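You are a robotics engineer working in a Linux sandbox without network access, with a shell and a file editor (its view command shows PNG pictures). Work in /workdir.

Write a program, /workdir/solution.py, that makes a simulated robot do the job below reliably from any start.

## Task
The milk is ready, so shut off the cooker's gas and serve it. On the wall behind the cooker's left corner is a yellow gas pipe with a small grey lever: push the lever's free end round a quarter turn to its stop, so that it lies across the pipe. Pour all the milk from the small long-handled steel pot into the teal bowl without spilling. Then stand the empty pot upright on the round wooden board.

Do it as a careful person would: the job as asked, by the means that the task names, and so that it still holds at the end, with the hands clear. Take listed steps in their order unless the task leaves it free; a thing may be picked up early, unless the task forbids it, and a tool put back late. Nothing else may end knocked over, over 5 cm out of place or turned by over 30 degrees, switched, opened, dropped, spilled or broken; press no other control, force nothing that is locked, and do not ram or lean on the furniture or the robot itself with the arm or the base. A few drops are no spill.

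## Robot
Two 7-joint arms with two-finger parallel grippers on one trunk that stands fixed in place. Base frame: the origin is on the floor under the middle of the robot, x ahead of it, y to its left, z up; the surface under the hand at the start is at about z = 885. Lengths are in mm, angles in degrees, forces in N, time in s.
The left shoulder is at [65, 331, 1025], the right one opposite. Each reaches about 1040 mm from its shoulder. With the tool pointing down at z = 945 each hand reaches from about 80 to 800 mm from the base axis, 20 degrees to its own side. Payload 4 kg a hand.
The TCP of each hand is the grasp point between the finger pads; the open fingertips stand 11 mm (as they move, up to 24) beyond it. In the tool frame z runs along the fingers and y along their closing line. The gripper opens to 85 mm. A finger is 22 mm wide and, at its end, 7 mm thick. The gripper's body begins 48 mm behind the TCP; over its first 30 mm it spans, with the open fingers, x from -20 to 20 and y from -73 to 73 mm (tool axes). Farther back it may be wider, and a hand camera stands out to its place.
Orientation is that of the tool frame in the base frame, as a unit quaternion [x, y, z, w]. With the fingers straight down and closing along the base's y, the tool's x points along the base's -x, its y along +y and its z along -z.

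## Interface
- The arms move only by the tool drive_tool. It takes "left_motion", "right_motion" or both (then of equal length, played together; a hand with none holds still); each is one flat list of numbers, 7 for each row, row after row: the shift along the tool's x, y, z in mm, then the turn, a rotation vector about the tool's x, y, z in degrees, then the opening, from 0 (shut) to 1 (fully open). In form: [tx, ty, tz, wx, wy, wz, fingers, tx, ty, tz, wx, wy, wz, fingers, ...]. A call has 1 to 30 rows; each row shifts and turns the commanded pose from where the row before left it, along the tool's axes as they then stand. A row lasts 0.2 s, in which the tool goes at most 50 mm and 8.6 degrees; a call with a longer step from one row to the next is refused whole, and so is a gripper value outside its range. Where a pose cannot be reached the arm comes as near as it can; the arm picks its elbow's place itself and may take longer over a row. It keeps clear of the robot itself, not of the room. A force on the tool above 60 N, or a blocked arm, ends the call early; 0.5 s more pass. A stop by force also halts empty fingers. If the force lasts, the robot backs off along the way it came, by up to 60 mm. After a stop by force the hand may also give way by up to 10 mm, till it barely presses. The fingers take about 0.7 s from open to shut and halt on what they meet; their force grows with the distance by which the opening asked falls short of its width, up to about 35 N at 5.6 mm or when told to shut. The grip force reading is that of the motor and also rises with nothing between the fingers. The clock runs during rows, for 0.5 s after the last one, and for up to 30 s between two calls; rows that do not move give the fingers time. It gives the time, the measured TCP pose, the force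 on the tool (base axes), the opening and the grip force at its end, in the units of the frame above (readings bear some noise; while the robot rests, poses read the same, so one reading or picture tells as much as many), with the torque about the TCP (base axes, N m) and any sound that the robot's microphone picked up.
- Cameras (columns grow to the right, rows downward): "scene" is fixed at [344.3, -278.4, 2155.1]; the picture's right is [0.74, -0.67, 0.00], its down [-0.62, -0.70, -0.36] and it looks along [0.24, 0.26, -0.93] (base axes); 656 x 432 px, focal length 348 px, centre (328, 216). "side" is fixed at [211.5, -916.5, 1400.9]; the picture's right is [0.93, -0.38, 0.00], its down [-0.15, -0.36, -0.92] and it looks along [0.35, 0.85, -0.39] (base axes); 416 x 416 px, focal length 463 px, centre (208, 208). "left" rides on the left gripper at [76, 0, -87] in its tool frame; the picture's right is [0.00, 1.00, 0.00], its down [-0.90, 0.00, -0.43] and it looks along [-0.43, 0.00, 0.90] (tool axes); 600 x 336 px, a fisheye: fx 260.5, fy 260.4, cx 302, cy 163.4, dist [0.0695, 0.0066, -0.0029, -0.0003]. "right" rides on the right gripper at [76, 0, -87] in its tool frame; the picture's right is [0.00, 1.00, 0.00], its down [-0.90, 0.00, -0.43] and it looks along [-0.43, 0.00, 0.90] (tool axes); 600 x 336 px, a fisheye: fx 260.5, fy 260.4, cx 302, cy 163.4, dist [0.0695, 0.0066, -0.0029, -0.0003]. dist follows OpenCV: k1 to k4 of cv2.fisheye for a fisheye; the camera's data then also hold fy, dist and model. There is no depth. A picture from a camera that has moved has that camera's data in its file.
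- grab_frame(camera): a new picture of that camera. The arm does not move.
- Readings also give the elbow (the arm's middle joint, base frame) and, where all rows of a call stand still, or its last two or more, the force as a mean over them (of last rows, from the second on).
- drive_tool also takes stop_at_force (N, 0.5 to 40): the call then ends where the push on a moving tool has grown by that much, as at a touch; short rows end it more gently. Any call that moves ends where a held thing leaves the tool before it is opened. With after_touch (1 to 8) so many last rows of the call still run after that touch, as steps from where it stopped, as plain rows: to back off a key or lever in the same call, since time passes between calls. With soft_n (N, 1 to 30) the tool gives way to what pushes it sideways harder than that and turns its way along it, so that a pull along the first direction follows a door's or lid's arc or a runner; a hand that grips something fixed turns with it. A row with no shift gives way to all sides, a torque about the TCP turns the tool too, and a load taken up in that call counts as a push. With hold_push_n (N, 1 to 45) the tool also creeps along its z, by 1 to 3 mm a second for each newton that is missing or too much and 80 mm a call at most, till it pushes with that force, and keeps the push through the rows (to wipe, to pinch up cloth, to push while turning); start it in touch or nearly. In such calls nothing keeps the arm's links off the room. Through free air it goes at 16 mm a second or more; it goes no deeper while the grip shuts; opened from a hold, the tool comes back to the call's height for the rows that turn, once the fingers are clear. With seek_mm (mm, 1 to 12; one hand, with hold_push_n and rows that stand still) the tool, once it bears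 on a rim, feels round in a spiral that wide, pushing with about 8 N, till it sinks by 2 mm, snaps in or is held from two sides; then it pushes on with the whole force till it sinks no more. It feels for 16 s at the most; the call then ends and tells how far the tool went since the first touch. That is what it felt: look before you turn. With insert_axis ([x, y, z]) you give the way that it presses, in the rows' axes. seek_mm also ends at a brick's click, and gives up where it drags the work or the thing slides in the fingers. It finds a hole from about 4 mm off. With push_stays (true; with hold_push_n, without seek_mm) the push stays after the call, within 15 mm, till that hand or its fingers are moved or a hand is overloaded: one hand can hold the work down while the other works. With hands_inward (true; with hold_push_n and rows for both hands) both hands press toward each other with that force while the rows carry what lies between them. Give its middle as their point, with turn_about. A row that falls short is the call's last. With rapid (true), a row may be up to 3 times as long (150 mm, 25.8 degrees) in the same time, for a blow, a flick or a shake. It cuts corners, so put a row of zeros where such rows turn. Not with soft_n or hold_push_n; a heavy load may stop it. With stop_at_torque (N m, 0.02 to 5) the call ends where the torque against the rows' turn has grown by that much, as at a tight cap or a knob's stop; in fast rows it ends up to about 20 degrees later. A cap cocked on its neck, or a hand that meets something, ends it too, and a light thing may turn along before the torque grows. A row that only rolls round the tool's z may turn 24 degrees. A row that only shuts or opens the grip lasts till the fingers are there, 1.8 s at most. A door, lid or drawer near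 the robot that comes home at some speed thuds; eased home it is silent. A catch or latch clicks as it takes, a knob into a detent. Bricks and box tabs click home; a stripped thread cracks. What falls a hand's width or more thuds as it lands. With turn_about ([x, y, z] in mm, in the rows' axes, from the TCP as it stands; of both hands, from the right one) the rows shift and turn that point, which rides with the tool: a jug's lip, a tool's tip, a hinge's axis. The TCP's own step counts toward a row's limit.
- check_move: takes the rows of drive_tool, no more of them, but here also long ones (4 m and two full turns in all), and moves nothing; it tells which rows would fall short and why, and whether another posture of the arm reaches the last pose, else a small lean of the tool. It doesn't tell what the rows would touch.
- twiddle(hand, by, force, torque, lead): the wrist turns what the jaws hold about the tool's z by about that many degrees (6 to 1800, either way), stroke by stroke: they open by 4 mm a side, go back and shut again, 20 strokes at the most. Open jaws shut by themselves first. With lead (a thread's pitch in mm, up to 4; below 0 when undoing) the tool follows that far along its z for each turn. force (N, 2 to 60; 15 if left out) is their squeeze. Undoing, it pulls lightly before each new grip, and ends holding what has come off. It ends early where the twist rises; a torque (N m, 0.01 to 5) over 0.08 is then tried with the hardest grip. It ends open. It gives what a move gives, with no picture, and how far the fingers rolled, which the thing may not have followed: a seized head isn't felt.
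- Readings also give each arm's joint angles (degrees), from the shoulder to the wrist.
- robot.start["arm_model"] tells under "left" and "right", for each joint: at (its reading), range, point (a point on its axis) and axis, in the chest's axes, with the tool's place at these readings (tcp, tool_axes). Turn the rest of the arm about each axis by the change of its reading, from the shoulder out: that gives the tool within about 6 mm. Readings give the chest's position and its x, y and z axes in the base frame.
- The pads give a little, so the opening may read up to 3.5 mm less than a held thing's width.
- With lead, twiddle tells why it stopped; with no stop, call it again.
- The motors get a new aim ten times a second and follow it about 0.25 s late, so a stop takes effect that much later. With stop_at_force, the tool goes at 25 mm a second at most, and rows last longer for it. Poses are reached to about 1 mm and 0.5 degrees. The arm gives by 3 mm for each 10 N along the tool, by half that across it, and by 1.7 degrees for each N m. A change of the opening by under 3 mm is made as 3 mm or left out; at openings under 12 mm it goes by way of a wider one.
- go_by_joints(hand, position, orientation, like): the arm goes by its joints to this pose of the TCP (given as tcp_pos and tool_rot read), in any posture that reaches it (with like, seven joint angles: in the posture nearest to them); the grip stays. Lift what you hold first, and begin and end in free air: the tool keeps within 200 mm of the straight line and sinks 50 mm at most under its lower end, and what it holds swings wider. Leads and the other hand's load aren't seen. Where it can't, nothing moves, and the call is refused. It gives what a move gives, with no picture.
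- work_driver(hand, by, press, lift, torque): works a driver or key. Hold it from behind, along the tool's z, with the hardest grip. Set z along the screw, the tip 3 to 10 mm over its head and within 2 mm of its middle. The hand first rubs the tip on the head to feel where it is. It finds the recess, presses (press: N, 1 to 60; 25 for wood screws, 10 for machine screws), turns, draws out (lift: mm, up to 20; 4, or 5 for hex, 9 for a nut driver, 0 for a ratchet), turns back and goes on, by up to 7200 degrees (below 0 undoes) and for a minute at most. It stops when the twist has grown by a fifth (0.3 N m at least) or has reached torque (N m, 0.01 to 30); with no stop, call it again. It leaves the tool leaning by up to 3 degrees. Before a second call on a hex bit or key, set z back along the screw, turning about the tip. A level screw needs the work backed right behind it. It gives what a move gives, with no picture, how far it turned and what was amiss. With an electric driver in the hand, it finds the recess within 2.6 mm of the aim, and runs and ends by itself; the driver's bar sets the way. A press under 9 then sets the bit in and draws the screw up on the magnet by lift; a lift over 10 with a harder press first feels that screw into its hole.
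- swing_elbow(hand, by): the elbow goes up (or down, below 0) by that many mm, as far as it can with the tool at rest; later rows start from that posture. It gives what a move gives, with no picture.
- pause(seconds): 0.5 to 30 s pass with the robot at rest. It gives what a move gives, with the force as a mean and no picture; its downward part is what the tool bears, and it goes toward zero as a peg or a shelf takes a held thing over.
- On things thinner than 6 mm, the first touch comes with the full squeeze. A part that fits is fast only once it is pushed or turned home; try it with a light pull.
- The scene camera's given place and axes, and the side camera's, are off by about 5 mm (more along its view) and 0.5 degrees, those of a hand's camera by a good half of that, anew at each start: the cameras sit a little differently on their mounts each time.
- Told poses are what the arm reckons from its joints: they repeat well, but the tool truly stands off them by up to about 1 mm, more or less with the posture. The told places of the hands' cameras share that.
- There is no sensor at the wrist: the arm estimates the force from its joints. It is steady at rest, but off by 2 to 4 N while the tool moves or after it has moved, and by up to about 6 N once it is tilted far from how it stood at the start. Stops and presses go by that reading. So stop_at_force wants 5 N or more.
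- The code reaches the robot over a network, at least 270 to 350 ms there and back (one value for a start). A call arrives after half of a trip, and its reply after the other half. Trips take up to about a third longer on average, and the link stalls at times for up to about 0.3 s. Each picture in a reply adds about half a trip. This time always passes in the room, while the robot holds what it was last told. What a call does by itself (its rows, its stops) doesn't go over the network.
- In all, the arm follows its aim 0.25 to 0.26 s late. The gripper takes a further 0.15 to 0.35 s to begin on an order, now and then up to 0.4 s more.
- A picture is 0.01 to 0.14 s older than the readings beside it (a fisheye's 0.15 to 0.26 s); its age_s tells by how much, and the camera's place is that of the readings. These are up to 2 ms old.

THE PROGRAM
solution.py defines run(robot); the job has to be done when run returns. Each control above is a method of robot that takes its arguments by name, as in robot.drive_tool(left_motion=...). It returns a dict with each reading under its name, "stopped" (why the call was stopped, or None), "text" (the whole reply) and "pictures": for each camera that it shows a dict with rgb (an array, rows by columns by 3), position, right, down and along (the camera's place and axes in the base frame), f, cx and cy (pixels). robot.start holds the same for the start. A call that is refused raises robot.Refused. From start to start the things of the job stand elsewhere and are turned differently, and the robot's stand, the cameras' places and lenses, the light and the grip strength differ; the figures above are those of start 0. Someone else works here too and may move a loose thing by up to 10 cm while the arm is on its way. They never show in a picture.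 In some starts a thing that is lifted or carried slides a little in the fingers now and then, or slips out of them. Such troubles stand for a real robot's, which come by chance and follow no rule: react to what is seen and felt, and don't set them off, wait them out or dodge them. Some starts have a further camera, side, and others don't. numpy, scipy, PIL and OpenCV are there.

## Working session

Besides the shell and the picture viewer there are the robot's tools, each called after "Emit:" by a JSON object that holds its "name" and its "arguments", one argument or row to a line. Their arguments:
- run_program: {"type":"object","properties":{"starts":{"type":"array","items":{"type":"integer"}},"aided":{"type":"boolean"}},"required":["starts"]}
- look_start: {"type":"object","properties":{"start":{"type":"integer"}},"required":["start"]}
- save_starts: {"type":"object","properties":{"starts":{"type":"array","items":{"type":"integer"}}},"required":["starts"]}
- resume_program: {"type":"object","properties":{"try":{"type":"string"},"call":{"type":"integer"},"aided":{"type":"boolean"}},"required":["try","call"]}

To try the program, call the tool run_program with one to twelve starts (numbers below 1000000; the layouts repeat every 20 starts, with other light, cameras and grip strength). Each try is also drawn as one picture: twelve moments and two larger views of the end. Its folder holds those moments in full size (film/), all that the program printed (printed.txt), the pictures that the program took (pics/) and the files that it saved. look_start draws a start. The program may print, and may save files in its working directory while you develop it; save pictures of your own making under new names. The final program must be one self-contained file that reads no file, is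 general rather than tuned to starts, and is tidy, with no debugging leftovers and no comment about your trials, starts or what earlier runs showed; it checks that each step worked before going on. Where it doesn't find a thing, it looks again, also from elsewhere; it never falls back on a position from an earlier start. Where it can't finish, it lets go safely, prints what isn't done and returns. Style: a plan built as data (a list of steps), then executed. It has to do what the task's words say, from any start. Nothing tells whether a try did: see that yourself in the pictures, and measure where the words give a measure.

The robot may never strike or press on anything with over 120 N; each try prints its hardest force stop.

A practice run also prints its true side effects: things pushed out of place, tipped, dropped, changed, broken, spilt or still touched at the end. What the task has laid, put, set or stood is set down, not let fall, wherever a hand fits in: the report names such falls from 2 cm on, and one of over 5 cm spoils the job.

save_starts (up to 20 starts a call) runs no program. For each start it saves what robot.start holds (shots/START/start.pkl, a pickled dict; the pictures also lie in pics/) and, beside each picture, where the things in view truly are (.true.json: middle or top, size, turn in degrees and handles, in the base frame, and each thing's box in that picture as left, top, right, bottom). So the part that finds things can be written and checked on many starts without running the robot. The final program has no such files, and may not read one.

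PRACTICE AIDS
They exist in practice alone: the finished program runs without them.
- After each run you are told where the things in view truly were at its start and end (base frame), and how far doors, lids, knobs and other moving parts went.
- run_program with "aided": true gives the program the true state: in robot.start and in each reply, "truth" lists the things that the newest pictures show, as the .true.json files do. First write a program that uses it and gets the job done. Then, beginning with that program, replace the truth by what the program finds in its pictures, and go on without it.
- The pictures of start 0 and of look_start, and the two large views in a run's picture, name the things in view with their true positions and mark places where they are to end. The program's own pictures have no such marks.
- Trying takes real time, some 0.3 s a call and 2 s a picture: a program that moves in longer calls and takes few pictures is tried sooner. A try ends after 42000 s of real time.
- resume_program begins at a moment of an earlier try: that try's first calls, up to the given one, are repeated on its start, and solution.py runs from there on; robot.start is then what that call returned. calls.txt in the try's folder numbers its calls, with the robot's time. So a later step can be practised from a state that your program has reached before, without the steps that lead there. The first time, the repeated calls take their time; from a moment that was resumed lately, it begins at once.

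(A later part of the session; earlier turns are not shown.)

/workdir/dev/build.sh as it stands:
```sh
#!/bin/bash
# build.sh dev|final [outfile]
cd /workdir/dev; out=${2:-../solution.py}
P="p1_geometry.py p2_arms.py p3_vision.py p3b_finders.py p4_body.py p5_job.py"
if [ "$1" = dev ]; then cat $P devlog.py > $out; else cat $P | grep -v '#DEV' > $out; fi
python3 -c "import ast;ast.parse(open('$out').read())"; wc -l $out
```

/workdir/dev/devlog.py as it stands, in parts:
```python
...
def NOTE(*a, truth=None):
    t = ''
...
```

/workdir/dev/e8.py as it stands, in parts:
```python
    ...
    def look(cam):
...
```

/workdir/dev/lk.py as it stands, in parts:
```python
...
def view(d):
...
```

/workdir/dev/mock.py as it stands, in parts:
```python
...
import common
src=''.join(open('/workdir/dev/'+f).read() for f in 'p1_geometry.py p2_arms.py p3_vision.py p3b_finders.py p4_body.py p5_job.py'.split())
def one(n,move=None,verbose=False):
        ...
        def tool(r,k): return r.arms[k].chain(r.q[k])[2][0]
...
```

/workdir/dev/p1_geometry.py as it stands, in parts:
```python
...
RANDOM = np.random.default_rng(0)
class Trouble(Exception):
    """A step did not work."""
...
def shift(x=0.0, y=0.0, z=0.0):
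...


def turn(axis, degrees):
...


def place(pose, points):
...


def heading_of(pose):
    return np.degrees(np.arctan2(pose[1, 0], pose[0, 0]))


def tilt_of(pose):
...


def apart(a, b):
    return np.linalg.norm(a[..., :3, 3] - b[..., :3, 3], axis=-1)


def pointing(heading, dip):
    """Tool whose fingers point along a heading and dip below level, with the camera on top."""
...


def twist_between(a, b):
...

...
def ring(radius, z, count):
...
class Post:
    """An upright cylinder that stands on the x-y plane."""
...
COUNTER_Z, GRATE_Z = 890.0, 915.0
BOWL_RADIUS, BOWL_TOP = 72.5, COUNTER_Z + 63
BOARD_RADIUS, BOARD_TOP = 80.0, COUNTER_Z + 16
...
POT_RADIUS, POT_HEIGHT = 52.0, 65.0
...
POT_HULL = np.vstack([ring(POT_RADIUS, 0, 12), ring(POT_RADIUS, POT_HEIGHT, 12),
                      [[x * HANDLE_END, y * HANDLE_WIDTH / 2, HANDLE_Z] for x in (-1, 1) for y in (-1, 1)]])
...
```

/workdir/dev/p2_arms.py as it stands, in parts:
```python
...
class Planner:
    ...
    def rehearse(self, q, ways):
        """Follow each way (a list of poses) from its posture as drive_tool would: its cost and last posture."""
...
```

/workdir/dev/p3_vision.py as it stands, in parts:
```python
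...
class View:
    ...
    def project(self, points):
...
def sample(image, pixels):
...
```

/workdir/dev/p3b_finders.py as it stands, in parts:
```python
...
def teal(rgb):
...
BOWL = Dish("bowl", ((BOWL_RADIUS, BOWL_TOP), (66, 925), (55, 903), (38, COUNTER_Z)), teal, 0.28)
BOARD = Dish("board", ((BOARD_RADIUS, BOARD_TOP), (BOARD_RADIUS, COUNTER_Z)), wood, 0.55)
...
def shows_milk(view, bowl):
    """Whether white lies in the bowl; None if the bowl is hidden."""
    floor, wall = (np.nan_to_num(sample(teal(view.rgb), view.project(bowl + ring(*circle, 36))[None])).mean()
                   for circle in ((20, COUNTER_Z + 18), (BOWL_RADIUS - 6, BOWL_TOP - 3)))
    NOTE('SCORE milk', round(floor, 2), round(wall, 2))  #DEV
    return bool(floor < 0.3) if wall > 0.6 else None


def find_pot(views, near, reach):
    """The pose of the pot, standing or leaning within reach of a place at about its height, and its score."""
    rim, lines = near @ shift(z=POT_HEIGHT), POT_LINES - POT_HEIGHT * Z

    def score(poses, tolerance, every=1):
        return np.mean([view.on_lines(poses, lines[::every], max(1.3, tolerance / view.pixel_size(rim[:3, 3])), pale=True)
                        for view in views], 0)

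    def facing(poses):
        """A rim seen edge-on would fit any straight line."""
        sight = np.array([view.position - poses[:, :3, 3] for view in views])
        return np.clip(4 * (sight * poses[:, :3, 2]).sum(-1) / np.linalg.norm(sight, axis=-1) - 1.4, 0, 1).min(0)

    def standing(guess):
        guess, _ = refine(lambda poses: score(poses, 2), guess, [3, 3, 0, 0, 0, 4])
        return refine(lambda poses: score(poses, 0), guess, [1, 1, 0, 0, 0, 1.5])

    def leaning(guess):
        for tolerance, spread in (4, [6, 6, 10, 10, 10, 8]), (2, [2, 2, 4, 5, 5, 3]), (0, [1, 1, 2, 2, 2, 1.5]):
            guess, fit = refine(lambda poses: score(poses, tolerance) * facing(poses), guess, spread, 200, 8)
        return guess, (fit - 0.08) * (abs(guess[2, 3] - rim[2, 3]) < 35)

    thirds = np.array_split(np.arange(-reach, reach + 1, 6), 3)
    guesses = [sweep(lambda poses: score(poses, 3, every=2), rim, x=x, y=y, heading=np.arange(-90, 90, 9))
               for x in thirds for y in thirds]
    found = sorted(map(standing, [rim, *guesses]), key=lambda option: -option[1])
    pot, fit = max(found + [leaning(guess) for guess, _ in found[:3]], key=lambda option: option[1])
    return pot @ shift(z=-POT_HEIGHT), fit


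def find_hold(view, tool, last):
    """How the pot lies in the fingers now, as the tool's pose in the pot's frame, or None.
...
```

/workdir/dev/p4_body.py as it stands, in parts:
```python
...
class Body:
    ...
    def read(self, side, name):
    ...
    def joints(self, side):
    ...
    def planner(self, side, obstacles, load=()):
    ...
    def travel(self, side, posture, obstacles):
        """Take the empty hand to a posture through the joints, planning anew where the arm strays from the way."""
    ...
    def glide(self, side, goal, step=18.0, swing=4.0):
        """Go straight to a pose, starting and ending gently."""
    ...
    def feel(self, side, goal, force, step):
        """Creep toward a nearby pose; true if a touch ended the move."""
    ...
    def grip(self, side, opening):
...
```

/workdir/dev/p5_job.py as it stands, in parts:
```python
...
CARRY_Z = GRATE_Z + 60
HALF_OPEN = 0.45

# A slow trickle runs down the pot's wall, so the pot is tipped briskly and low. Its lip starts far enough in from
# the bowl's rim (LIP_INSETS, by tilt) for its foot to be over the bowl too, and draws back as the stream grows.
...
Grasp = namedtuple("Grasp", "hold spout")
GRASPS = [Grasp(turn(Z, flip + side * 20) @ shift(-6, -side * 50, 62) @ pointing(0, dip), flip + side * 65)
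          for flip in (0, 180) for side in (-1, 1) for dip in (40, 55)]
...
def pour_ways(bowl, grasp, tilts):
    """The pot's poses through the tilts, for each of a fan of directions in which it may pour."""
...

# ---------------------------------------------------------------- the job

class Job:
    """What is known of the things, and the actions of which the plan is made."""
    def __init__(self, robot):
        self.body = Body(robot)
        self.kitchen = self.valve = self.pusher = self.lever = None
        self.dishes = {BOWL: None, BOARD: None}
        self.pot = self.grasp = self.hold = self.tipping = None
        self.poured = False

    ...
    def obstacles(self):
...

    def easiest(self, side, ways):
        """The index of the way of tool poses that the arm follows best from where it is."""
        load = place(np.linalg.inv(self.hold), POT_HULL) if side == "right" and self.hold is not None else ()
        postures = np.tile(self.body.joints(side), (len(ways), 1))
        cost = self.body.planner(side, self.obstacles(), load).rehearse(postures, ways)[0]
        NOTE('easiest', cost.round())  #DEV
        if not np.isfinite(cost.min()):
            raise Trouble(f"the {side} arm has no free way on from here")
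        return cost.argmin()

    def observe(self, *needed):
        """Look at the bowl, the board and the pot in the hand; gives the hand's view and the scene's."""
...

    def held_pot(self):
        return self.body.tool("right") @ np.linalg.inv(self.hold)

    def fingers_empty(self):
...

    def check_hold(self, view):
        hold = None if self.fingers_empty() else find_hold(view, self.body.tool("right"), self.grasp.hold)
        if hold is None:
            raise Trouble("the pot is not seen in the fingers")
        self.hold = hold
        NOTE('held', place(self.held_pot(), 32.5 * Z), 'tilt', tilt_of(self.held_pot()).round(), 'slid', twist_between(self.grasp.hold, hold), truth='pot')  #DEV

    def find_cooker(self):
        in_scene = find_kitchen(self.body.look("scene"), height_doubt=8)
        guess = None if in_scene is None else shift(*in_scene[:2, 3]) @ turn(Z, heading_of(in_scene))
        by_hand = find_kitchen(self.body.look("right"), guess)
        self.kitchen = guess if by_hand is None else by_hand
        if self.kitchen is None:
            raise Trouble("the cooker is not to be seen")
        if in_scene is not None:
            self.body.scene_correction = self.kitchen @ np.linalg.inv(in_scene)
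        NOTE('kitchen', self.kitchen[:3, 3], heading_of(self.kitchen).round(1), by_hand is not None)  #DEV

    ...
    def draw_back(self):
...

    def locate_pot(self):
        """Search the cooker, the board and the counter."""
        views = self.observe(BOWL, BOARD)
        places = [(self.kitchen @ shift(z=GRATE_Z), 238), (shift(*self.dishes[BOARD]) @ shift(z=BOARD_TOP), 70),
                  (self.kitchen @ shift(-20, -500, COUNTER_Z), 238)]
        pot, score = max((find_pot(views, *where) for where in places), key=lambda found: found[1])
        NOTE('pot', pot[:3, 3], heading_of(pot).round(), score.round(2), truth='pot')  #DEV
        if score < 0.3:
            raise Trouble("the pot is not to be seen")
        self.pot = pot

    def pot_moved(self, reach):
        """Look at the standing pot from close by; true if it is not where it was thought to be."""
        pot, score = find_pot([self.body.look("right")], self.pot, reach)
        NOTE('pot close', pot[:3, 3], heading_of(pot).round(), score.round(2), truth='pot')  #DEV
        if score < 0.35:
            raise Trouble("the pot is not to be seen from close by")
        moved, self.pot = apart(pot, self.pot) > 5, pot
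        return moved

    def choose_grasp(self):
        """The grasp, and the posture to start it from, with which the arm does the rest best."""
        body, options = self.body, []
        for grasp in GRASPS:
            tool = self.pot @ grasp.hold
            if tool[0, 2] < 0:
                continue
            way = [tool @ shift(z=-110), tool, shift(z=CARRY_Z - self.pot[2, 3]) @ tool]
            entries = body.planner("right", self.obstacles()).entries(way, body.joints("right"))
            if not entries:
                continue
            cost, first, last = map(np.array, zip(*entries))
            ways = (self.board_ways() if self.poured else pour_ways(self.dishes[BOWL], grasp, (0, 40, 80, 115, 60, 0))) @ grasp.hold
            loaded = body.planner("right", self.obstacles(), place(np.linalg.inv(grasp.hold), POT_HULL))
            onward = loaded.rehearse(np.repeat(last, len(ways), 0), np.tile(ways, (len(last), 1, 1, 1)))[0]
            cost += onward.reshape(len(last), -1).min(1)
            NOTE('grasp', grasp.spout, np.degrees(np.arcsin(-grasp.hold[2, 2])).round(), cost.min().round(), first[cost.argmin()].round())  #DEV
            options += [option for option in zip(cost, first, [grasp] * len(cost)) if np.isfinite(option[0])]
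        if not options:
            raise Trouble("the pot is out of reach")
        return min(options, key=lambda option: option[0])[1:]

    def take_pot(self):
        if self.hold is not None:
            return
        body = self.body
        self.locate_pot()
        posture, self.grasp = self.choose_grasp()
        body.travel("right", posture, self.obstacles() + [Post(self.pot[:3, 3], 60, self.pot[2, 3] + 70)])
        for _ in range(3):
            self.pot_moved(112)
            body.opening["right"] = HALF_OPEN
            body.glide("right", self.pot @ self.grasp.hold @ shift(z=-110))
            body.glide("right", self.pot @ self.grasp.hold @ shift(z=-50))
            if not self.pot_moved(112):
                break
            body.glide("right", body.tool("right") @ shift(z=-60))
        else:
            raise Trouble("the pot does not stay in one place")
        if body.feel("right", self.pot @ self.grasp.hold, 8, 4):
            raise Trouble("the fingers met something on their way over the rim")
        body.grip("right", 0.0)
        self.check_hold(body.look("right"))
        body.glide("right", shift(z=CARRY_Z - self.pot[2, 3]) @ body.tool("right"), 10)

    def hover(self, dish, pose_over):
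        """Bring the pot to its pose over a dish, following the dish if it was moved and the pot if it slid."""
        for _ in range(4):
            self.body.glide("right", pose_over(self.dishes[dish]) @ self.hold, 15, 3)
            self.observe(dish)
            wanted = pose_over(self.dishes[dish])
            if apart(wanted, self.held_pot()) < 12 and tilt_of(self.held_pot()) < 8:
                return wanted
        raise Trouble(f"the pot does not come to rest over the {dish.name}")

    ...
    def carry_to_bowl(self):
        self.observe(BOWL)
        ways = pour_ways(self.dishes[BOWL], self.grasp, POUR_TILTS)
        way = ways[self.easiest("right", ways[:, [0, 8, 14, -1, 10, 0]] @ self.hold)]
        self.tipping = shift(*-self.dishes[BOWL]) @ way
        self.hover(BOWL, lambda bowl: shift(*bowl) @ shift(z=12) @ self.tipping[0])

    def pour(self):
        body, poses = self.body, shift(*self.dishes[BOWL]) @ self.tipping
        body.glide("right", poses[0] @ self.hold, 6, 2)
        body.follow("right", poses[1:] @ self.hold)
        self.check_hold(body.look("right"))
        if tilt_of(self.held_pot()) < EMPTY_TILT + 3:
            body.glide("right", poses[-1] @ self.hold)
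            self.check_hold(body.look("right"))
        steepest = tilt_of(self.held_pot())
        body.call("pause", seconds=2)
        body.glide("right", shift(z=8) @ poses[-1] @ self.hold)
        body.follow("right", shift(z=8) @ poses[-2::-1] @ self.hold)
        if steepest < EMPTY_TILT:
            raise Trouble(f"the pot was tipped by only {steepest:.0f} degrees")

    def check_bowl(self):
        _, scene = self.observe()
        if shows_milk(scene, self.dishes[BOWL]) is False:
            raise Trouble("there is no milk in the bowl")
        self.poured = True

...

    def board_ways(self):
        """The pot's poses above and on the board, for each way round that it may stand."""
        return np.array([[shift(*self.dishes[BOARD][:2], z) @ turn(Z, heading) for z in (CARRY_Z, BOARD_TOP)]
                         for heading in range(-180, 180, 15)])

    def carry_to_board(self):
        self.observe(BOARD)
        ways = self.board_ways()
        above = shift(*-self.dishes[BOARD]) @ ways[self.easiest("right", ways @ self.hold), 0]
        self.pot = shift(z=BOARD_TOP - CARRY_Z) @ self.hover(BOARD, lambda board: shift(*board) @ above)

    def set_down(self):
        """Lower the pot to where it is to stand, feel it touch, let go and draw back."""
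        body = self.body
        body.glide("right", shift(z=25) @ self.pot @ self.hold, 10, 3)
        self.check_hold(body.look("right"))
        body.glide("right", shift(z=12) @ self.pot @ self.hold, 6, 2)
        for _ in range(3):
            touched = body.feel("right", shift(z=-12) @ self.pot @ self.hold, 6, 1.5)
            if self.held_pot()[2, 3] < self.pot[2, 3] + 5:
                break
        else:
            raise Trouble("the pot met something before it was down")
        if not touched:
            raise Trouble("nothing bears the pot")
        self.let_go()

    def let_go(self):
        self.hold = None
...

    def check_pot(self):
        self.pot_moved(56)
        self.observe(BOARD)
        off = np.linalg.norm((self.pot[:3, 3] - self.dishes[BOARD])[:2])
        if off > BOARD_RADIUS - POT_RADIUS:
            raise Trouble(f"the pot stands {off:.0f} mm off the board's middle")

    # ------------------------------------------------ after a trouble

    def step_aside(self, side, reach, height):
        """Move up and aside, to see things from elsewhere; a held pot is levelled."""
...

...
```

```bash
cd /workdir/dev; python3 - <<'E'
s=open('p3b_finders.py').read()
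s=s.replace('''    pot, fit = max(found + [leaning(guess) for guess, _ in found[:3]], key=lambda option: option[1])
''','''    if found[0][1] < 0.34:
        found += [leaning(guess) for guess, _ in found[:6]]
    pot, fit = max(found, key=lambda option: option[1])
''')
s=s.replace('''    floor, wall = (np.nan_to_num(sample(teal(view.rgb), view.project(bowl + ring(*circle, 36))[None])).mean()
                   for circle in ((20, COUNTER_Z + 18), (BOWL_RADIUS - 6, BOWL_TOP - 3)))''','''    floor, wall = (np.nan_to_num(sample(teal(view.rgb), view.project(bowl + ring(radius, z, 36))[None])).mean()
                   for radius, z in ((20, COUNTER_Z + 18), (BOWL_RADIUS - 6, BOWL_TOP - 3)))''').replace("if wall > 0.6 else None","if wall > 0.45 else None")
open('p3b_finders.py','w').write(s)

s=open('p1_geometry.py').read()
s=s.replace('''def apart(a, b):''','''def upright(pose, z):
    return shift(*pose[:2, 3], z) @ turn(Z, heading_of(pose))


def apart(a, b):''')
open('p1_geometry.py','w').write(s)

s=open('p5_job.py').read()
def rep(a,b,new):
    global s
    i=s.index(a); j=s.index(b,i); s=s[:i]+new+s[j:]
s=s.replace("shift(-6, -side * 50, 62)","shift(-4, -side * 50, 57)")
s=s.replace("HALF_OPEN = 0.45\n","HALF_OPEN = 0.45\nLOOKOUT_IN_KITCHEN = shift(-170, -290, 1130) @ pointing(0, 60)\n")
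s=s.replace("self.pot = self.grasp = self.hold = self.tipping = None","self.pot = self.burner = self.grasp = self.hold = self.tipping = None")
s=s.replace("guess = None if in_scene is None else shift(*in_scene[:2, 3]) @ turn(Z, heading_of(in_scene))","guess = None if in_scene is None else upright(in_scene, 0)")
s=s.replace("    def easiest(self, side, ways):","    def easiest(self, side, ways, extra_cost=0):").replace("rehearse(postures, ways)[0]\n","rehearse(postures, ways)[0] + extra_cost\n")
s=s.replace('find_hold(view, self.body.tool("right"), self.grasp.hold)','find_hold(view, self.body.tool("right"), self.hold)')
s=s.replace('''    def held_pot(self):''','''    def travel_right(self, posture):
        pot = [] if self.pot is None else [Post(self.pot[:3, 3], 60, self.pot[2, 3] + 70)]
        self.body.travel("right", posture, self.obstacles() + pot)

    def held_pot(self):''')
rep("    def locate_pot(self):","    def choose_grasp",'''    def locate_pot(self):
        """Search the cooker, the board and the counter, with a leaning toward where the pot last was."""
        views, cooker = self.observe(BOWL, BOARD), self.kitchen @ shift(z=GRATE_Z)
        places = [(cooker, 238), (shift(*self.dishes[BOARD]) @ shift(z=BOARD_TOP), 70),
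                  (self.kitchen @ shift(-20, -500, COUNTER_Z), 238)]
        pot, score = max((find_pot(views, *where) for where in places),
                         key=lambda found: found[1] - 2e-4 * apart(found[0], cooker if self.pot is None else self.pot))
        NOTE('pot', pot[:3, 3], heading_of(pot).round(), score.round(2), 'tilt', tilt_of(pot).round(), truth='pot')  #DEV
        if score < 0.2:
            raise Trouble("the pot is not to be seen")
        self.pot = pot

    def confirm_pot(self, tolerance):
        """Look at the standing pot from close by: it has to be about where it was thought to be."""
        expected = self.pot
        pot, score = find_pot([self.body.look("right")], expected, 70)
        NOTE('pot close', pot[:3, 3], heading_of(pot).round(), score.round(2), 'tilt', tilt_of(pot).round(), truth='pot')  #DEV
        if score < 0.28:
            raise Trouble("the pot is not to be seen from close by")
        self.pot = pot
        if np.linalg.norm(place(pot, POT_HULL) - place(expected, POT_HULL), axis=1).max() > tolerance:
            raise Trouble("the pot is not where it was")

''')
s=s.replace("way = [tool @ shift(z=-110), tool, shift(z=CARRY_Z - self.pot[2, 3]) @ tool]","way = [tool @ shift(z=-110), tool, upright(self.pot, CARRY_Z) @ grasp.hold]")
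s=s.replace("ways = (self.board_ways() if self.poured else pour_ways(self.dishes[BOWL], grasp, (0, 40, 80, 115, 60, 0))) @ grasp.hold",
"""ways = (standing_ways(self.dishes[BOARD], BOARD_TOP) if self.poured
                    else pour_ways(self.dishes[BOWL], grasp, (0, 40, 80, 115, 60, 0))) @ grasp.hold""")
rep("    def take_pot(self):","    def hover(",'''    def take_pot(self):
        if self.hold is not None:
            return
        body = self.body
        self.locate_pot()
        posture, self.grasp = self.choose_grasp()
        self.travel_right(posture)
        self.confirm_pot(50)
        body.opening["right"] = HALF_OPEN
        body.glide("right", self.pot @ self.grasp.hold @ shift(z=-110))
        body.glide("right", self.pot @ self.grasp.hold @ shift(z=-50))
        self.confirm_pot(15)
        if self.burner is None:
            self.burner = self.pot
        if body.feel("right", self.pot @ self.grasp.hold, 8, 4):
            raise Trouble("the fingers met something on their way over the rim")
        body.grip("right", 0.0)
        self.hold = self.grasp.hold
        self.check_hold(body.look("right"))
        body.glide("right", upright(self.pot, CARRY_Z) @ self.grasp.hold, 10)

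''')
s=s.replace("        self.observe(BOWL)\n        ways = pour_ways","        self.observe()\n        ways = pour_ways")
rep("    def board_ways(self):","    def let_go(self):",'''    def carry_to_board(self):
        self.observe()
        ways = standing_ways(self.dishes[BOARD], BOARD_TOP)
        above = shift(*-self.dishes[BOARD]) @ ways[self.easiest("right", ways @ self.hold), 0]
        self.pot = upright(self.hover(BOARD, lambda board: shift(*board) @ above), BOARD_TOP)

    def set_down(self):
        """Lower the pot to where it is to stand, feel it touch, let go and draw back."""
        body = self.body
        body.glide("right", shift(z=30) @ self.pot @ self.hold, 10, 3)
        self.follow_slide()
        body.glide("right", shift(z=14) @ self.pot @ self.hold, 6, 2)
        for _ in range(3):
            touched = body.feel("right", shift(z=-12) @ self.pot @ self.hold, 6, 1.5)
            self.follow_slide()
            if touched and self.held_pot()[2, 3] < self.pot[2, 3] + 6:
                break
        if not touched:
            raise Trouble("nothing bears the pot")
        self.let_go()

''')
s=s.replace('''    def check_hold(self, view):
        hold = None if self.fingers_empty() else find_hold(view, self.body.tool("right"), self.hold)
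        if hold is None:
            raise Trouble("the pot is not seen in the fingers")
        self.hold = hold
''','''    def check_hold(self, view, must_see=True):
        """Make sure that the pot is in the fingers, and take in how it has slid."""
        if self.fingers_empty():
            raise Trouble("the pot is not in the fingers")
        hold = find_hold(view, self.body.tool("right"), self.hold)
        if hold is None and must_see:
            raise Trouble("the pot is not seen in the fingers")
        self.hold = self.hold if hold is None else hold
''').replace("twist_between(self.grasp.hold, hold), truth","twist_between(self.grasp.hold, self.hold), 'sunk', (self.hold - self.grasp.hold)[2, 3].round(), truth")
s=s.replace("self.follow_slide()",'self.check_hold(body.look("right"), must_see=False)')
s=s.replace('''        self.pot_moved(56)
        self.observe(BOARD)
        off = np.linalg.norm((self.pot[:3, 3] - self.dishes[BOARD])[:2])
        if off > BOARD_RADIUS - POT_RADIUS:
            raise Trouble(f"the pot stands {off:.0f} mm off the board's middle")
''','''        self.confirm_pot(50)
        self.observe(BOARD)
        off = np.linalg.norm((self.pot[:3, 3] - self.dishes[BOARD])[:2])
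        if off > BOARD_RADIUS - POT_RADIUS or tilt_of(self.pot) > 8:
            raise Trouble(f"the pot stands {off:.0f} mm off the board's middle and leans by {tilt_of(self.pot):.0f} degrees")
''')
s=s.replace('''# ---------------------------------------------------------------- the job
''','''def standing_ways(spot, height):
    """The pot's poses above and on a spot, for each way round that it may stand."""
    return np.array([[shift(*spot[:2], z) @ turn(Z, heading) for z in (CARRY_Z, height)] for heading in range(-180, 180, 15)])


# ---------------------------------------------------------------- the job
''')
i=s.index("    def step_aside(")
s=s[:i]+'''    def step_aside(self, side, tool, reach):
        """Go to a pose and from there a random way aside, to see things from elsewhere."""
        ways = [[tool, shift(*offset) @ tool] for offset in RANDOM.permutation(ring(reach, 0, 12))[:5]]
        for pose in ways[self.easiest(side, ways)]:
            self.body.glide(side, pose, 12, 3)

    def free_left(self):
        if self.body.opening["left"] < 1:
            self.draw_back()
        elif self.pusher is not None and self.lever is None:
            self.step_aside("left", self.body.tool("left"), 30)

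    def free_right(self):
        """Draw back fingers that hold nothing."""
        if self.hold is not None and self.fingers_empty():
            self.pot, self.hold = self.held_pot(), None
        if self.hold is None and self.body.opening["right"] < 1:
            self.let_go()

    def look_elsewhere(self):
        body = self.body
        if self.hold is not None:
            self.step_aside("right", upright(self.held_pot(), CARRY_Z + 20) @ self.hold, 90)
        elif self.kitchen is None:
            self.step_aside("right", body.tool("right"), 90)
        else:
            lookout = shift(*RANDOM.choice(ring(70, 0, 12))) @ self.kitchen @ LOOKOUT_IN_KITCHEN
            entries = body.planner("right", self.obstacles()).entries([lookout], body.joints("right"))
            if entries:
                self.travel_right(entries[0][1])
            body.grip("right", 1.0)

    def put_back(self):
        """Stand a pot that is still held where it was first taken, turned the same way if the arm can."""
        if self.hold is not None:
            ways = standing_ways(self.burner[:3, 3], self.burner[2, 3])
            turned = np.linalg.norm(twist_between(self.burner, ways[:, 1]), axis=1)
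            above, self.pot = ways[self.easiest("right", ways @ self.hold, 20 * turned)]
            self.body.glide("right", above @ self.hold, 15, 3)
            self.set_down()


# ---------------------------------------------------------------- the plan

# A step whose actions fail is tried again after each of its remedies.
Step = namedtuple("Step", "aim actions remedies")
LOOK_AGAIN = [Job.free_right, Job.look_elsewhere]
TAKE_AFRESH = [Job.free_right, Job.put_back, Job.free_right, Job.look_elsewhere]
GIVE_UP = [Job.free_left, Job.free_right, Job.put_back, Job.put_back, Job.free_right]
PLAN = [
    Step("find the cooker", [Job.find_cooker], [LOOK_AGAIN] * 5),
    Step("shut the gas valve", [Job.face_valve, Job.read_lever, Job.swing_lever, Job.seat_lever, Job.check_lever],
         [[Job.free_left]] * 5),
    Step("pour the milk into the bowl", [Job.take_pot, Job.carry_to_bowl, Job.pour, Job.check_bowl],
         [LOOK_AGAIN, LOOK_AGAIN, TAKE_AFRESH] * 3),
    Step("stand the pot on the board", [Job.take_pot, Job.carry_to_board, Job.set_down, Job.check_pot],
         [LOOK_AGAIN, LOOK_AGAIN, TAKE_AFRESH] * 3),
]


def attempt(job, actions):
    """Do the actions in turn; true if all of them worked."""
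    try:
        for action in actions:
            NOTE('>>', action.__name__)  #DEV
            action(job)
    except Trouble as trouble:
        print(f"  trouble: {trouble}")
        NOTE('TROUBLE', trouble)  #DEV
        return False
    return True


def run(robot):
    job = Job(robot)
    for number, step in enumerate(PLAN):
        for remedy in [*step.remedies, GIVE_UP]:
            if attempt(job, step.actions):
                print(f"done: {step.aim}")
                break
            for action in remedy:
                attempt(job, [action])
        else:
            print("not done: " + "; ".join(left.aim for left in PLAN[number:]))
            return
'''
open('p5_job.py','w').write(s)
E
cat mock.py
```

```text
import sys,os,time,io,contextlib
os.environ['OMP_NUM_THREADS']='1'; os.environ['OPENBLAS_NUM_THREADS']='1'
from common import *
import common
src=''.join(open('/workdir/dev/'+f).read() for f in 'p1_geometry.py p2_arms.py p3_vision.py p3b_finders.py p4_body.py p5_job.py'.split())
def one(n,move=None,verbose=False):
    G={}; exec(src,G); g=type('g',(),G); T=truth(n); s=load(n); log=[]
    G['NOTE']=lambda *a,**k: log.append(' '.join(map(str,a))); G['LOG']=lambda *a: None
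    np.set_printoptions(suppress=True,precision=1,linewidth=200)
    K=g.shift(570,95,0)@g.shift(*offset(n)); st=dict(lever=0.,pot=g.shift(*T['small pot']['centre'][:2],915),hold=None,t=0,legs=0,minc={'left':999,'right':999})
    dish={'bowl':np.array([*T['bowl']['centre'][:2],0.]),'board':np.array([*T['round serving board']['centre'][:2],0.])}
    if move: move(dish,st,g,K)
    class R:
        class Refused(Exception): pass
        start=s
        def __init__(r): r.arms={k:g.Arm(s,k) for k in ('left','right')}; r.q={k:np.array(s[k+'_joint angles']) for k in r.arms}; r.w={k:85 for k in r.arms}
        def tool(r,k): return r.arms[k].chain(r.q[k])[2][0]
        def out(r):
            o={'stopped':None,'pictures':{'left':s['pictures']['left'],'right':s['pictures']['right'],'scene':s['pictures']['scene']}}
            for k in r.arms:
                t=r.tool(k); o.update({k+'_joint angles':r.q[k],k+'_tcp_pos':t[:3,3],k+'_tool_rot':g.Rotation.from_matrix(t[:3,:3]).as_quat(),k+'_grip_width':r.w[k]})
            return o
        def clear(r,k):
            o='left' if k=='right' else 'right'; c,rad=r.arms[o].balls(r.q[o]); v=g.Planner(r.arms[k],g.furniture(K),(c[0],rad)).gaps(r.q[k])[0]
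            if st['legs']>1: st['minc'][k]=min(st['minc'][k],v[:-3].min())
        def grab_frame(r,camera): return r.out()
        def pause(r,seconds): return r.out()
        def go_by_joints(r,hand,position,orientation,like):
            for q in g.joint_line(r.q[hand],np.array(like),4): r.q[hand]=q; r.clear(hand)
            st['legs']+=1; return r.out()
        def drive_tool(r,left_motion=None,right_motion=None,stop_at_force=None,**kw):
            k='left' if left_motion else 'right'; rows=np.reshape(left_motion or right_motion,(-1,7)); t=r.tool(k); stopped=None
            if len(rows)>30 or np.linalg.norm(rows[:,:3],axis=1).max()>50 or np.linalg.norm(rows[:,3:6],axis=1).max()>8.6: raise r.Refused(f'rows {len(rows)} {np.linalg.norm(rows[:,:3],axis=1).max()} {np.linalg.norm(rows[:,3:6],axis=1).max()}')
            for row in rows:
                t=t@g.nudges(row[None,:6])[0]; r.q[k]=r.arms[k].solve(t,r.q[k][None],8)[0][0]; r.clear(k); st['t']+=0.2
                if k=='right':
                    if row[6]==0 and st['hold'] is None: st['hold']=np.linalg.inv(st['pot'])@r.tool(k); r.w[k]=6
                    if row[6]>0: st['hold']=None; r.w[k]=85*row[6]
                    if st['hold'] is not None:
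                        st['pot']=r.tool(k)@np.linalg.inv(st['hold'])
                        if stop_at_force and st['pot'][2,3]<906: stopped='touch'; break
                elif row[6]==0 and t[2,3]<1050 and t[0,3]>K[0,3]+230: st['lever']=90.
                if k=='right' and st['hold'] is not None and st.get('later'): st.pop('later')(dish,st,g,K)
            return {**r.out(),'stopped':stopped}
    G.update(find_camera_mount=lambda v,t:np.array([76,0,-87.]),find_kitchen=lambda *a,**k:K,find_valve=lambda v,near:near,find_lever=lambda *a:st['lever'],
        find_dish=lambda d,*a:dish[d.name],shows_milk=lambda *a:True,find_pot=lambda *a:(g.shift(*st['pot'][:3,3])@g.turn(g.Z,(g.heading_of(st['pot'])+90)%180-90),np.float64(.5)),find_hold=lambda v,t,taken:taken)
    t0=time.time(); buf=io.StringIO()
    with contextlib.redirect_stdout(buf): G['run'](R())
    gr=[l for l in log if l.startswith('grasp')]; best=min(gr,key=lambda l:float(l.split()[3])) if gr else ''
    ea=[min(float(x) for x in l[9:-1].split()) for l in log if l.startswith('easiest')]
    print(n,f"{time.time()-t0:.0f}s legs {st['legs']} clear L{st['minc']['left']:.0f} R{st['minc']['right']:.0f}",best,ea,[l for l in buf.getvalue().split('\n') if l and not l.startswith('done')],flush=True)
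    if verbose: print('\n'.join(log))
def moved(n):
    rng=np.random.default_rng(n+int(os.environ.get('SEED',0)))
    def later(dish,st,g,K):
        name=os.environ.get('WHAT','bowl'); other='board' if name=='bowl' else 'bowl'
        for _ in range(999):
            a=rng.uniform(0,6.283); d=rng.uniform(60,100)*np.array([np.cos(a),np.sin(a),0]); p=dish[name]+d; k=p-K[:3,3]
            if -215<k[0]<110 and -640<k[1]<-360 and np.linalg.norm(p-dish[other])>160:
                dish[name]=p; print(n,'moved',name,d.round()); return
    one(n,lambda dish,st,g,K: st.update(later=later))
if __name__=='__main__':
    from multiprocessing import Pool
    Pool(2).map(moved if len(sys.argv)>2 else one,eval(sys.argv[1]),1)
```

```bash
cd /workdir/dev; python3 - <<'E'
s=open('p1_geometry.py').read()
s=s.replace("np.arctan2(pose[1, 0], pose[0, 0])","np.arctan2(pose[1, 0] - pose[0, 1], pose[0, 0] + pose[1, 1])")
open('p1_geometry.py','w').write(s)
s=open('p5_job.py').read()
a=s.index('    def pour(self)'); b=s.index('    def check_bowl')
s=s[:a]+s[a:b].replace('self.check_hold(body.look("right"))','self.check_hold(body.look("right"), must_see=False)')+s[b:]
open('p5_job.py','w').write(s)
s=open('mock.py').read()
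s=s.replace("if row[6]==0 and st['hold'] is None: st['hold']","if row[6]==0 and st['hold'] is None and r.w[k]>1: st['hold']")
s=s.replace("if stop_at_force and st['pot'][2,3]<906: stopped='touch'; break","""if stop_at_force and st['pot'][2,3]<(906 if st['pot'][1,3]<K[1,3]-278 else 915): stopped='touch'; break
                        if 'slip' in st and st['pot'][2,3]>950 and g.tilt_of(st['pot'])<8 and np.linalg.norm((st['pot'][:3,3]-dish['bowl'])[:2])>140:
                            st['slip']-=1
                            if st['slip']<0:
                                del st['slip']; rng=st['rng']; p=st['pot'][:3,3]+rng.normal(size=3)*15; on=p[1]>K[1,3]-278; a=rng.uniform(0,6.28)
                                lean=rng.uniform(0,25)*on; z=915-lean*0.6 if on else 906 if np.linalg.norm((p-dish['board'])[:2])<70 else 890
                                st['pot']=g.shift(*p[:2],z)@g.turn([np.cos(a),np.sin(a),0],lean)@g.turn(g.Z,g.heading_of(st['pot'])+rng.uniform(-50,50))
                                print(n,'slip',(st['pot']-K)[:3,3].round(),round(lean),g.heading_of(st['pot']).round()); st['hold']=None; r.w[k]=0; stopped='left'; break""")
s=s.replace("find_pot=lambda *a:(g.shift(*st['pot'][:3,3])@g.turn(g.Z,(g.heading_of(st['pot'])+90)%180-90),np.float64(.5))","find_pot=lambda v,near,reach:(st['pot']@g.turn(g.Z,180*(abs(g.heading_of(np.linalg.inv(near)@st['pot']))>90)),np.float64(.5))")
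s=s.replace("    one(n,lambda dish,st,g,K: st.update(later=later))","    one(n,lambda dish,st,g,K: st.update(slip=rng.integers(0,35),rng=rng) if os.environ.get('WHAT')=='slip' else st.update(later=later))")
open('mock.py','w').write(s)
E
time python3 mock.py 'range(0,40)' | cut -c1-170
```

```text
1 11s legs 21 clear L27 R52 grasp -65 55.0 1626.0 [ 43.  35.   2.  64.  32.  66. -71.] [1354.0, 1236.0] []
0 12s legs 22 clear L27 R40 grasp -65 55.0 1668.0 [ 28.  47. -45.  53.  66.  86. -84.] [1390.0, 1247.0] []
2 14s legs 22 clear L27 R49 grasp -65 55.0 1651.0 [ 18.  52. -60.  51.  78.  88. -80.] [1361.0, 1267.0] []
3 15s legs 23 clear L27 R64 grasp -65 55.0 1700.0 [ 18.  52. -60.  51.  78.  88. -80.] [1385.0, 1340.0] []
4 13s legs 13 clear L27 R64 grasp 65 55.0 1757.0 [ 45.  13.  35. 101. -21.  34.  21.] [1465.0, 1274.0] []
5 14s legs 22 clear L27 R58 grasp -65 55.0 1682.0 [ 40.  42.   3.  53.  30.  68. -65.] [1409.0, 1334.0] []
6 13s legs 22 clear L27 R44 grasp -65 55.0 1594.0 [ 24.  46. -38.  52.  60.  79. -76.] [1318.0, 1362.0] []
7 11s legs 19 clear L27 R49 grasp -65 55.0 1695.0 [ 37.  38. -26.  63.  51.  78. -86.] [1420.0, 1305.0] []
8 11s legs 21 clear L27 R65 grasp -65 55.0 1586.0 [ 20.  47. -33.  48.  56.  75. -68.] [1310.0, 1260.0] []
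9 11s legs 15 clear L27 R39 grasp 65 40.0 1540.0 [ 43.  33.  59. 100. -87.  41.  82.] [1237.0, 1600.0] []
10 11s legs 25 clear L27 R67 grasp -65 55.0 1678.0 [ 19.  45. -53.  63.  69.  84. -87.] [1391.0, 1278.0] []
11 13s legs 23 clear L27 R67 grasp -65 55.0 1652.0 [  15.   49.  -66.   63. -101.  -91.   91.] [1349.0, 1264.0] []
12 13s legs 21 clear L27 R55 grasp -65 55.0 1619.0 [ 42.  35.   0.  64.  33.  66. -72.] [1350.0, 1240.0] []
13 13s legs 18 clear L27 R50 grasp -65 55.0 1680.0 [ 32.  32. -23.  72.  48.  71. -85.] [1410.0, 1322.0] []
14 13s legs 21 clear L27 R65 grasp -65 55.0 1707.0 [ 39.  42. -16.  53.  45.  76. -77.] [1432.0, 1308.0] []
15 13s legs 24 clear L27 R67 grasp -65 55.0 1615.0 [ 22.  48. -44.  52.  65.  82. -78.] [1340.0, 1267.0] []
17 11s legs 13 clear L27 R57 grasp 65 55.0 1971.0 [ 41.  30.  29.  76. -21.  43.  11.] [1686.0, 1373.0] []
16 17s legs 25 clear L20 R67 grasp -65 55.0 1492.0 [ -4.  51. -59.  53.  73.  76. -62.] [1206.0, 1256.0] []
18 13s legs 18 clear L27 R56 grasp -65 55.0 1602.0 [ 32.  32. -23.  72.  48.  71. -85.] [1330.0, 1272.0] []
19 13s legs 18 clear L27 R67 grasp -65 55.0 1597.0 [ 32.  32. -23.  72.  48.  71. -85.] [1325.0, 1231.0] []
20 12s legs 21 clear L27 R40 grasp -65 55.0 1667.0 [ 28.  47. -45.  53.  66.  86. -84.] [1390.0, 1247.0] []
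21 14s legs 17 clear L27 R52 grasp -65 55.0 1627.0 [ 43.  35.   2.  64.  32.  66. -71.] [1356.0, 1236.0] []
22 13s legs 23 clear L27 R49 grasp -65 55.0 1650.0 [ 18.  52. -60.  51.  78.  89. -80.] [1361.0, 1267.0] []
23 12s legs 21 clear L27 R58 grasp -65 55.0 1678.0 [ 40.  41.   3.  53.  30.  68. -65.] [1407.0, 1350.0] []
24 14s legs 13 clear L27 R64 grasp 65 55.0 1758.0 [ 45.  13.  35. 101. -21.  34.  21.] [1465.0, 1274.0] []
25 15s legs 25 clear L27 R57 grasp -65 55.0 1695.0 [ 18.  52. -60.  51.  78.  88. -80.] [1382.0, 1328.0] []
26 13s legs 22 clear L27 R44 grasp -65 55.0 1593.0 [ 24.  46. -38.  52.  60.  79. -76.] [1318.0, 1362.0] []
27 15s legs 19 clear L27 R49 grasp -65 55.0 1729.0 [ 35.  39. -29.  63.  53.  79. -87.] [1449.0, 1304.0] []
28 16s legs 22 clear L27 R67 grasp -65 55.0 1576.0 [ 15.  52. -53.  48.  72.  83. -72.] [1295.0, 1258.0] []
29 14s legs 16 clear L27 R39 grasp 65 40.0 1522.0 [ 48.  39.  72. 100. -93.  51.  82.] [1211.0, 1523.0] []
30 14s legs 24 clear L27 R58 grasp -65 55.0 1594.0 [ 42.  35.   0.  64.  33.  66. -72.] [1323.0, 1282.0] []
31 13s legs 19 clear L27 R67 grasp -65 55.0 1641.0 [ 17.  47. -59.  63.  74.  87. -88.] [1353.0, 1247.0] []
32 13s legs 17 clear L27 R55 grasp -65 55.0 1619.0 [ 42.  35.   0.  64.  33.  66. -72.] [1350.0, 1240.0] []
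33 14s legs 18 clear L27 R50 grasp -65 55.0 1682.0 [ 32.  32. -23.  72.  48.  71. -85.] [1411.0, 1323.0] []
34 13s legs 17 clear L27 R64 grasp -65 55.0 1701.0 [ 39.  42. -15.  53.  44.  76. -77.] [1426.0, 1308.0] []
35 14s legs 24 clear L27 R57 grasp -65 55.0 1636.0 [ 18.  52. -60.  51.  78.  88. -80.] [1336.0, 1267.0] []
36 16s legs 26 clear L20 R67 grasp -65 55.0 1483.0 [ -4.  51. -59.  53.  73.  76. -62.] [1206.0, 1256.0] []
37 13s legs 17 clear L27 R65 grasp 65 55.0 1975.0 [ 41.  30.  28.  76. -20.  42.  10.] [1691.0, 1375.0] []
38 14s legs 18 clear L27 R56 grasp -65 55.0 1602.0 [ 32.  32. -23.  72.  48.  71. -85.] [1330.0, 1272.0] []
39 13s legs 18 clear L27 R67 grasp -65 55.0 1597.0 [ 32.  32. -23.  72.  48.  71. -85.] [1325.0, 1231.0] []
real	4m25.883s
user	8m23.110s
sys	0m21.712s
```

```bash
cd /workdir/dev; ./build.sh dev; (WHAT=slip python3 mock.py 'range(0,20)' m > ../out/mock_slip.txt 2>&1; WHAT=bowl python3 mock.py 'range(0,20)' m > ../out/mock_bowl.txt 2>&1; WHAT=board python3 mock.py 'range(0,20)' m > ../out/mock_board.txt 2>&1) > /dev/null 2>&1 &
```

```text
1197 ../solution.py
```

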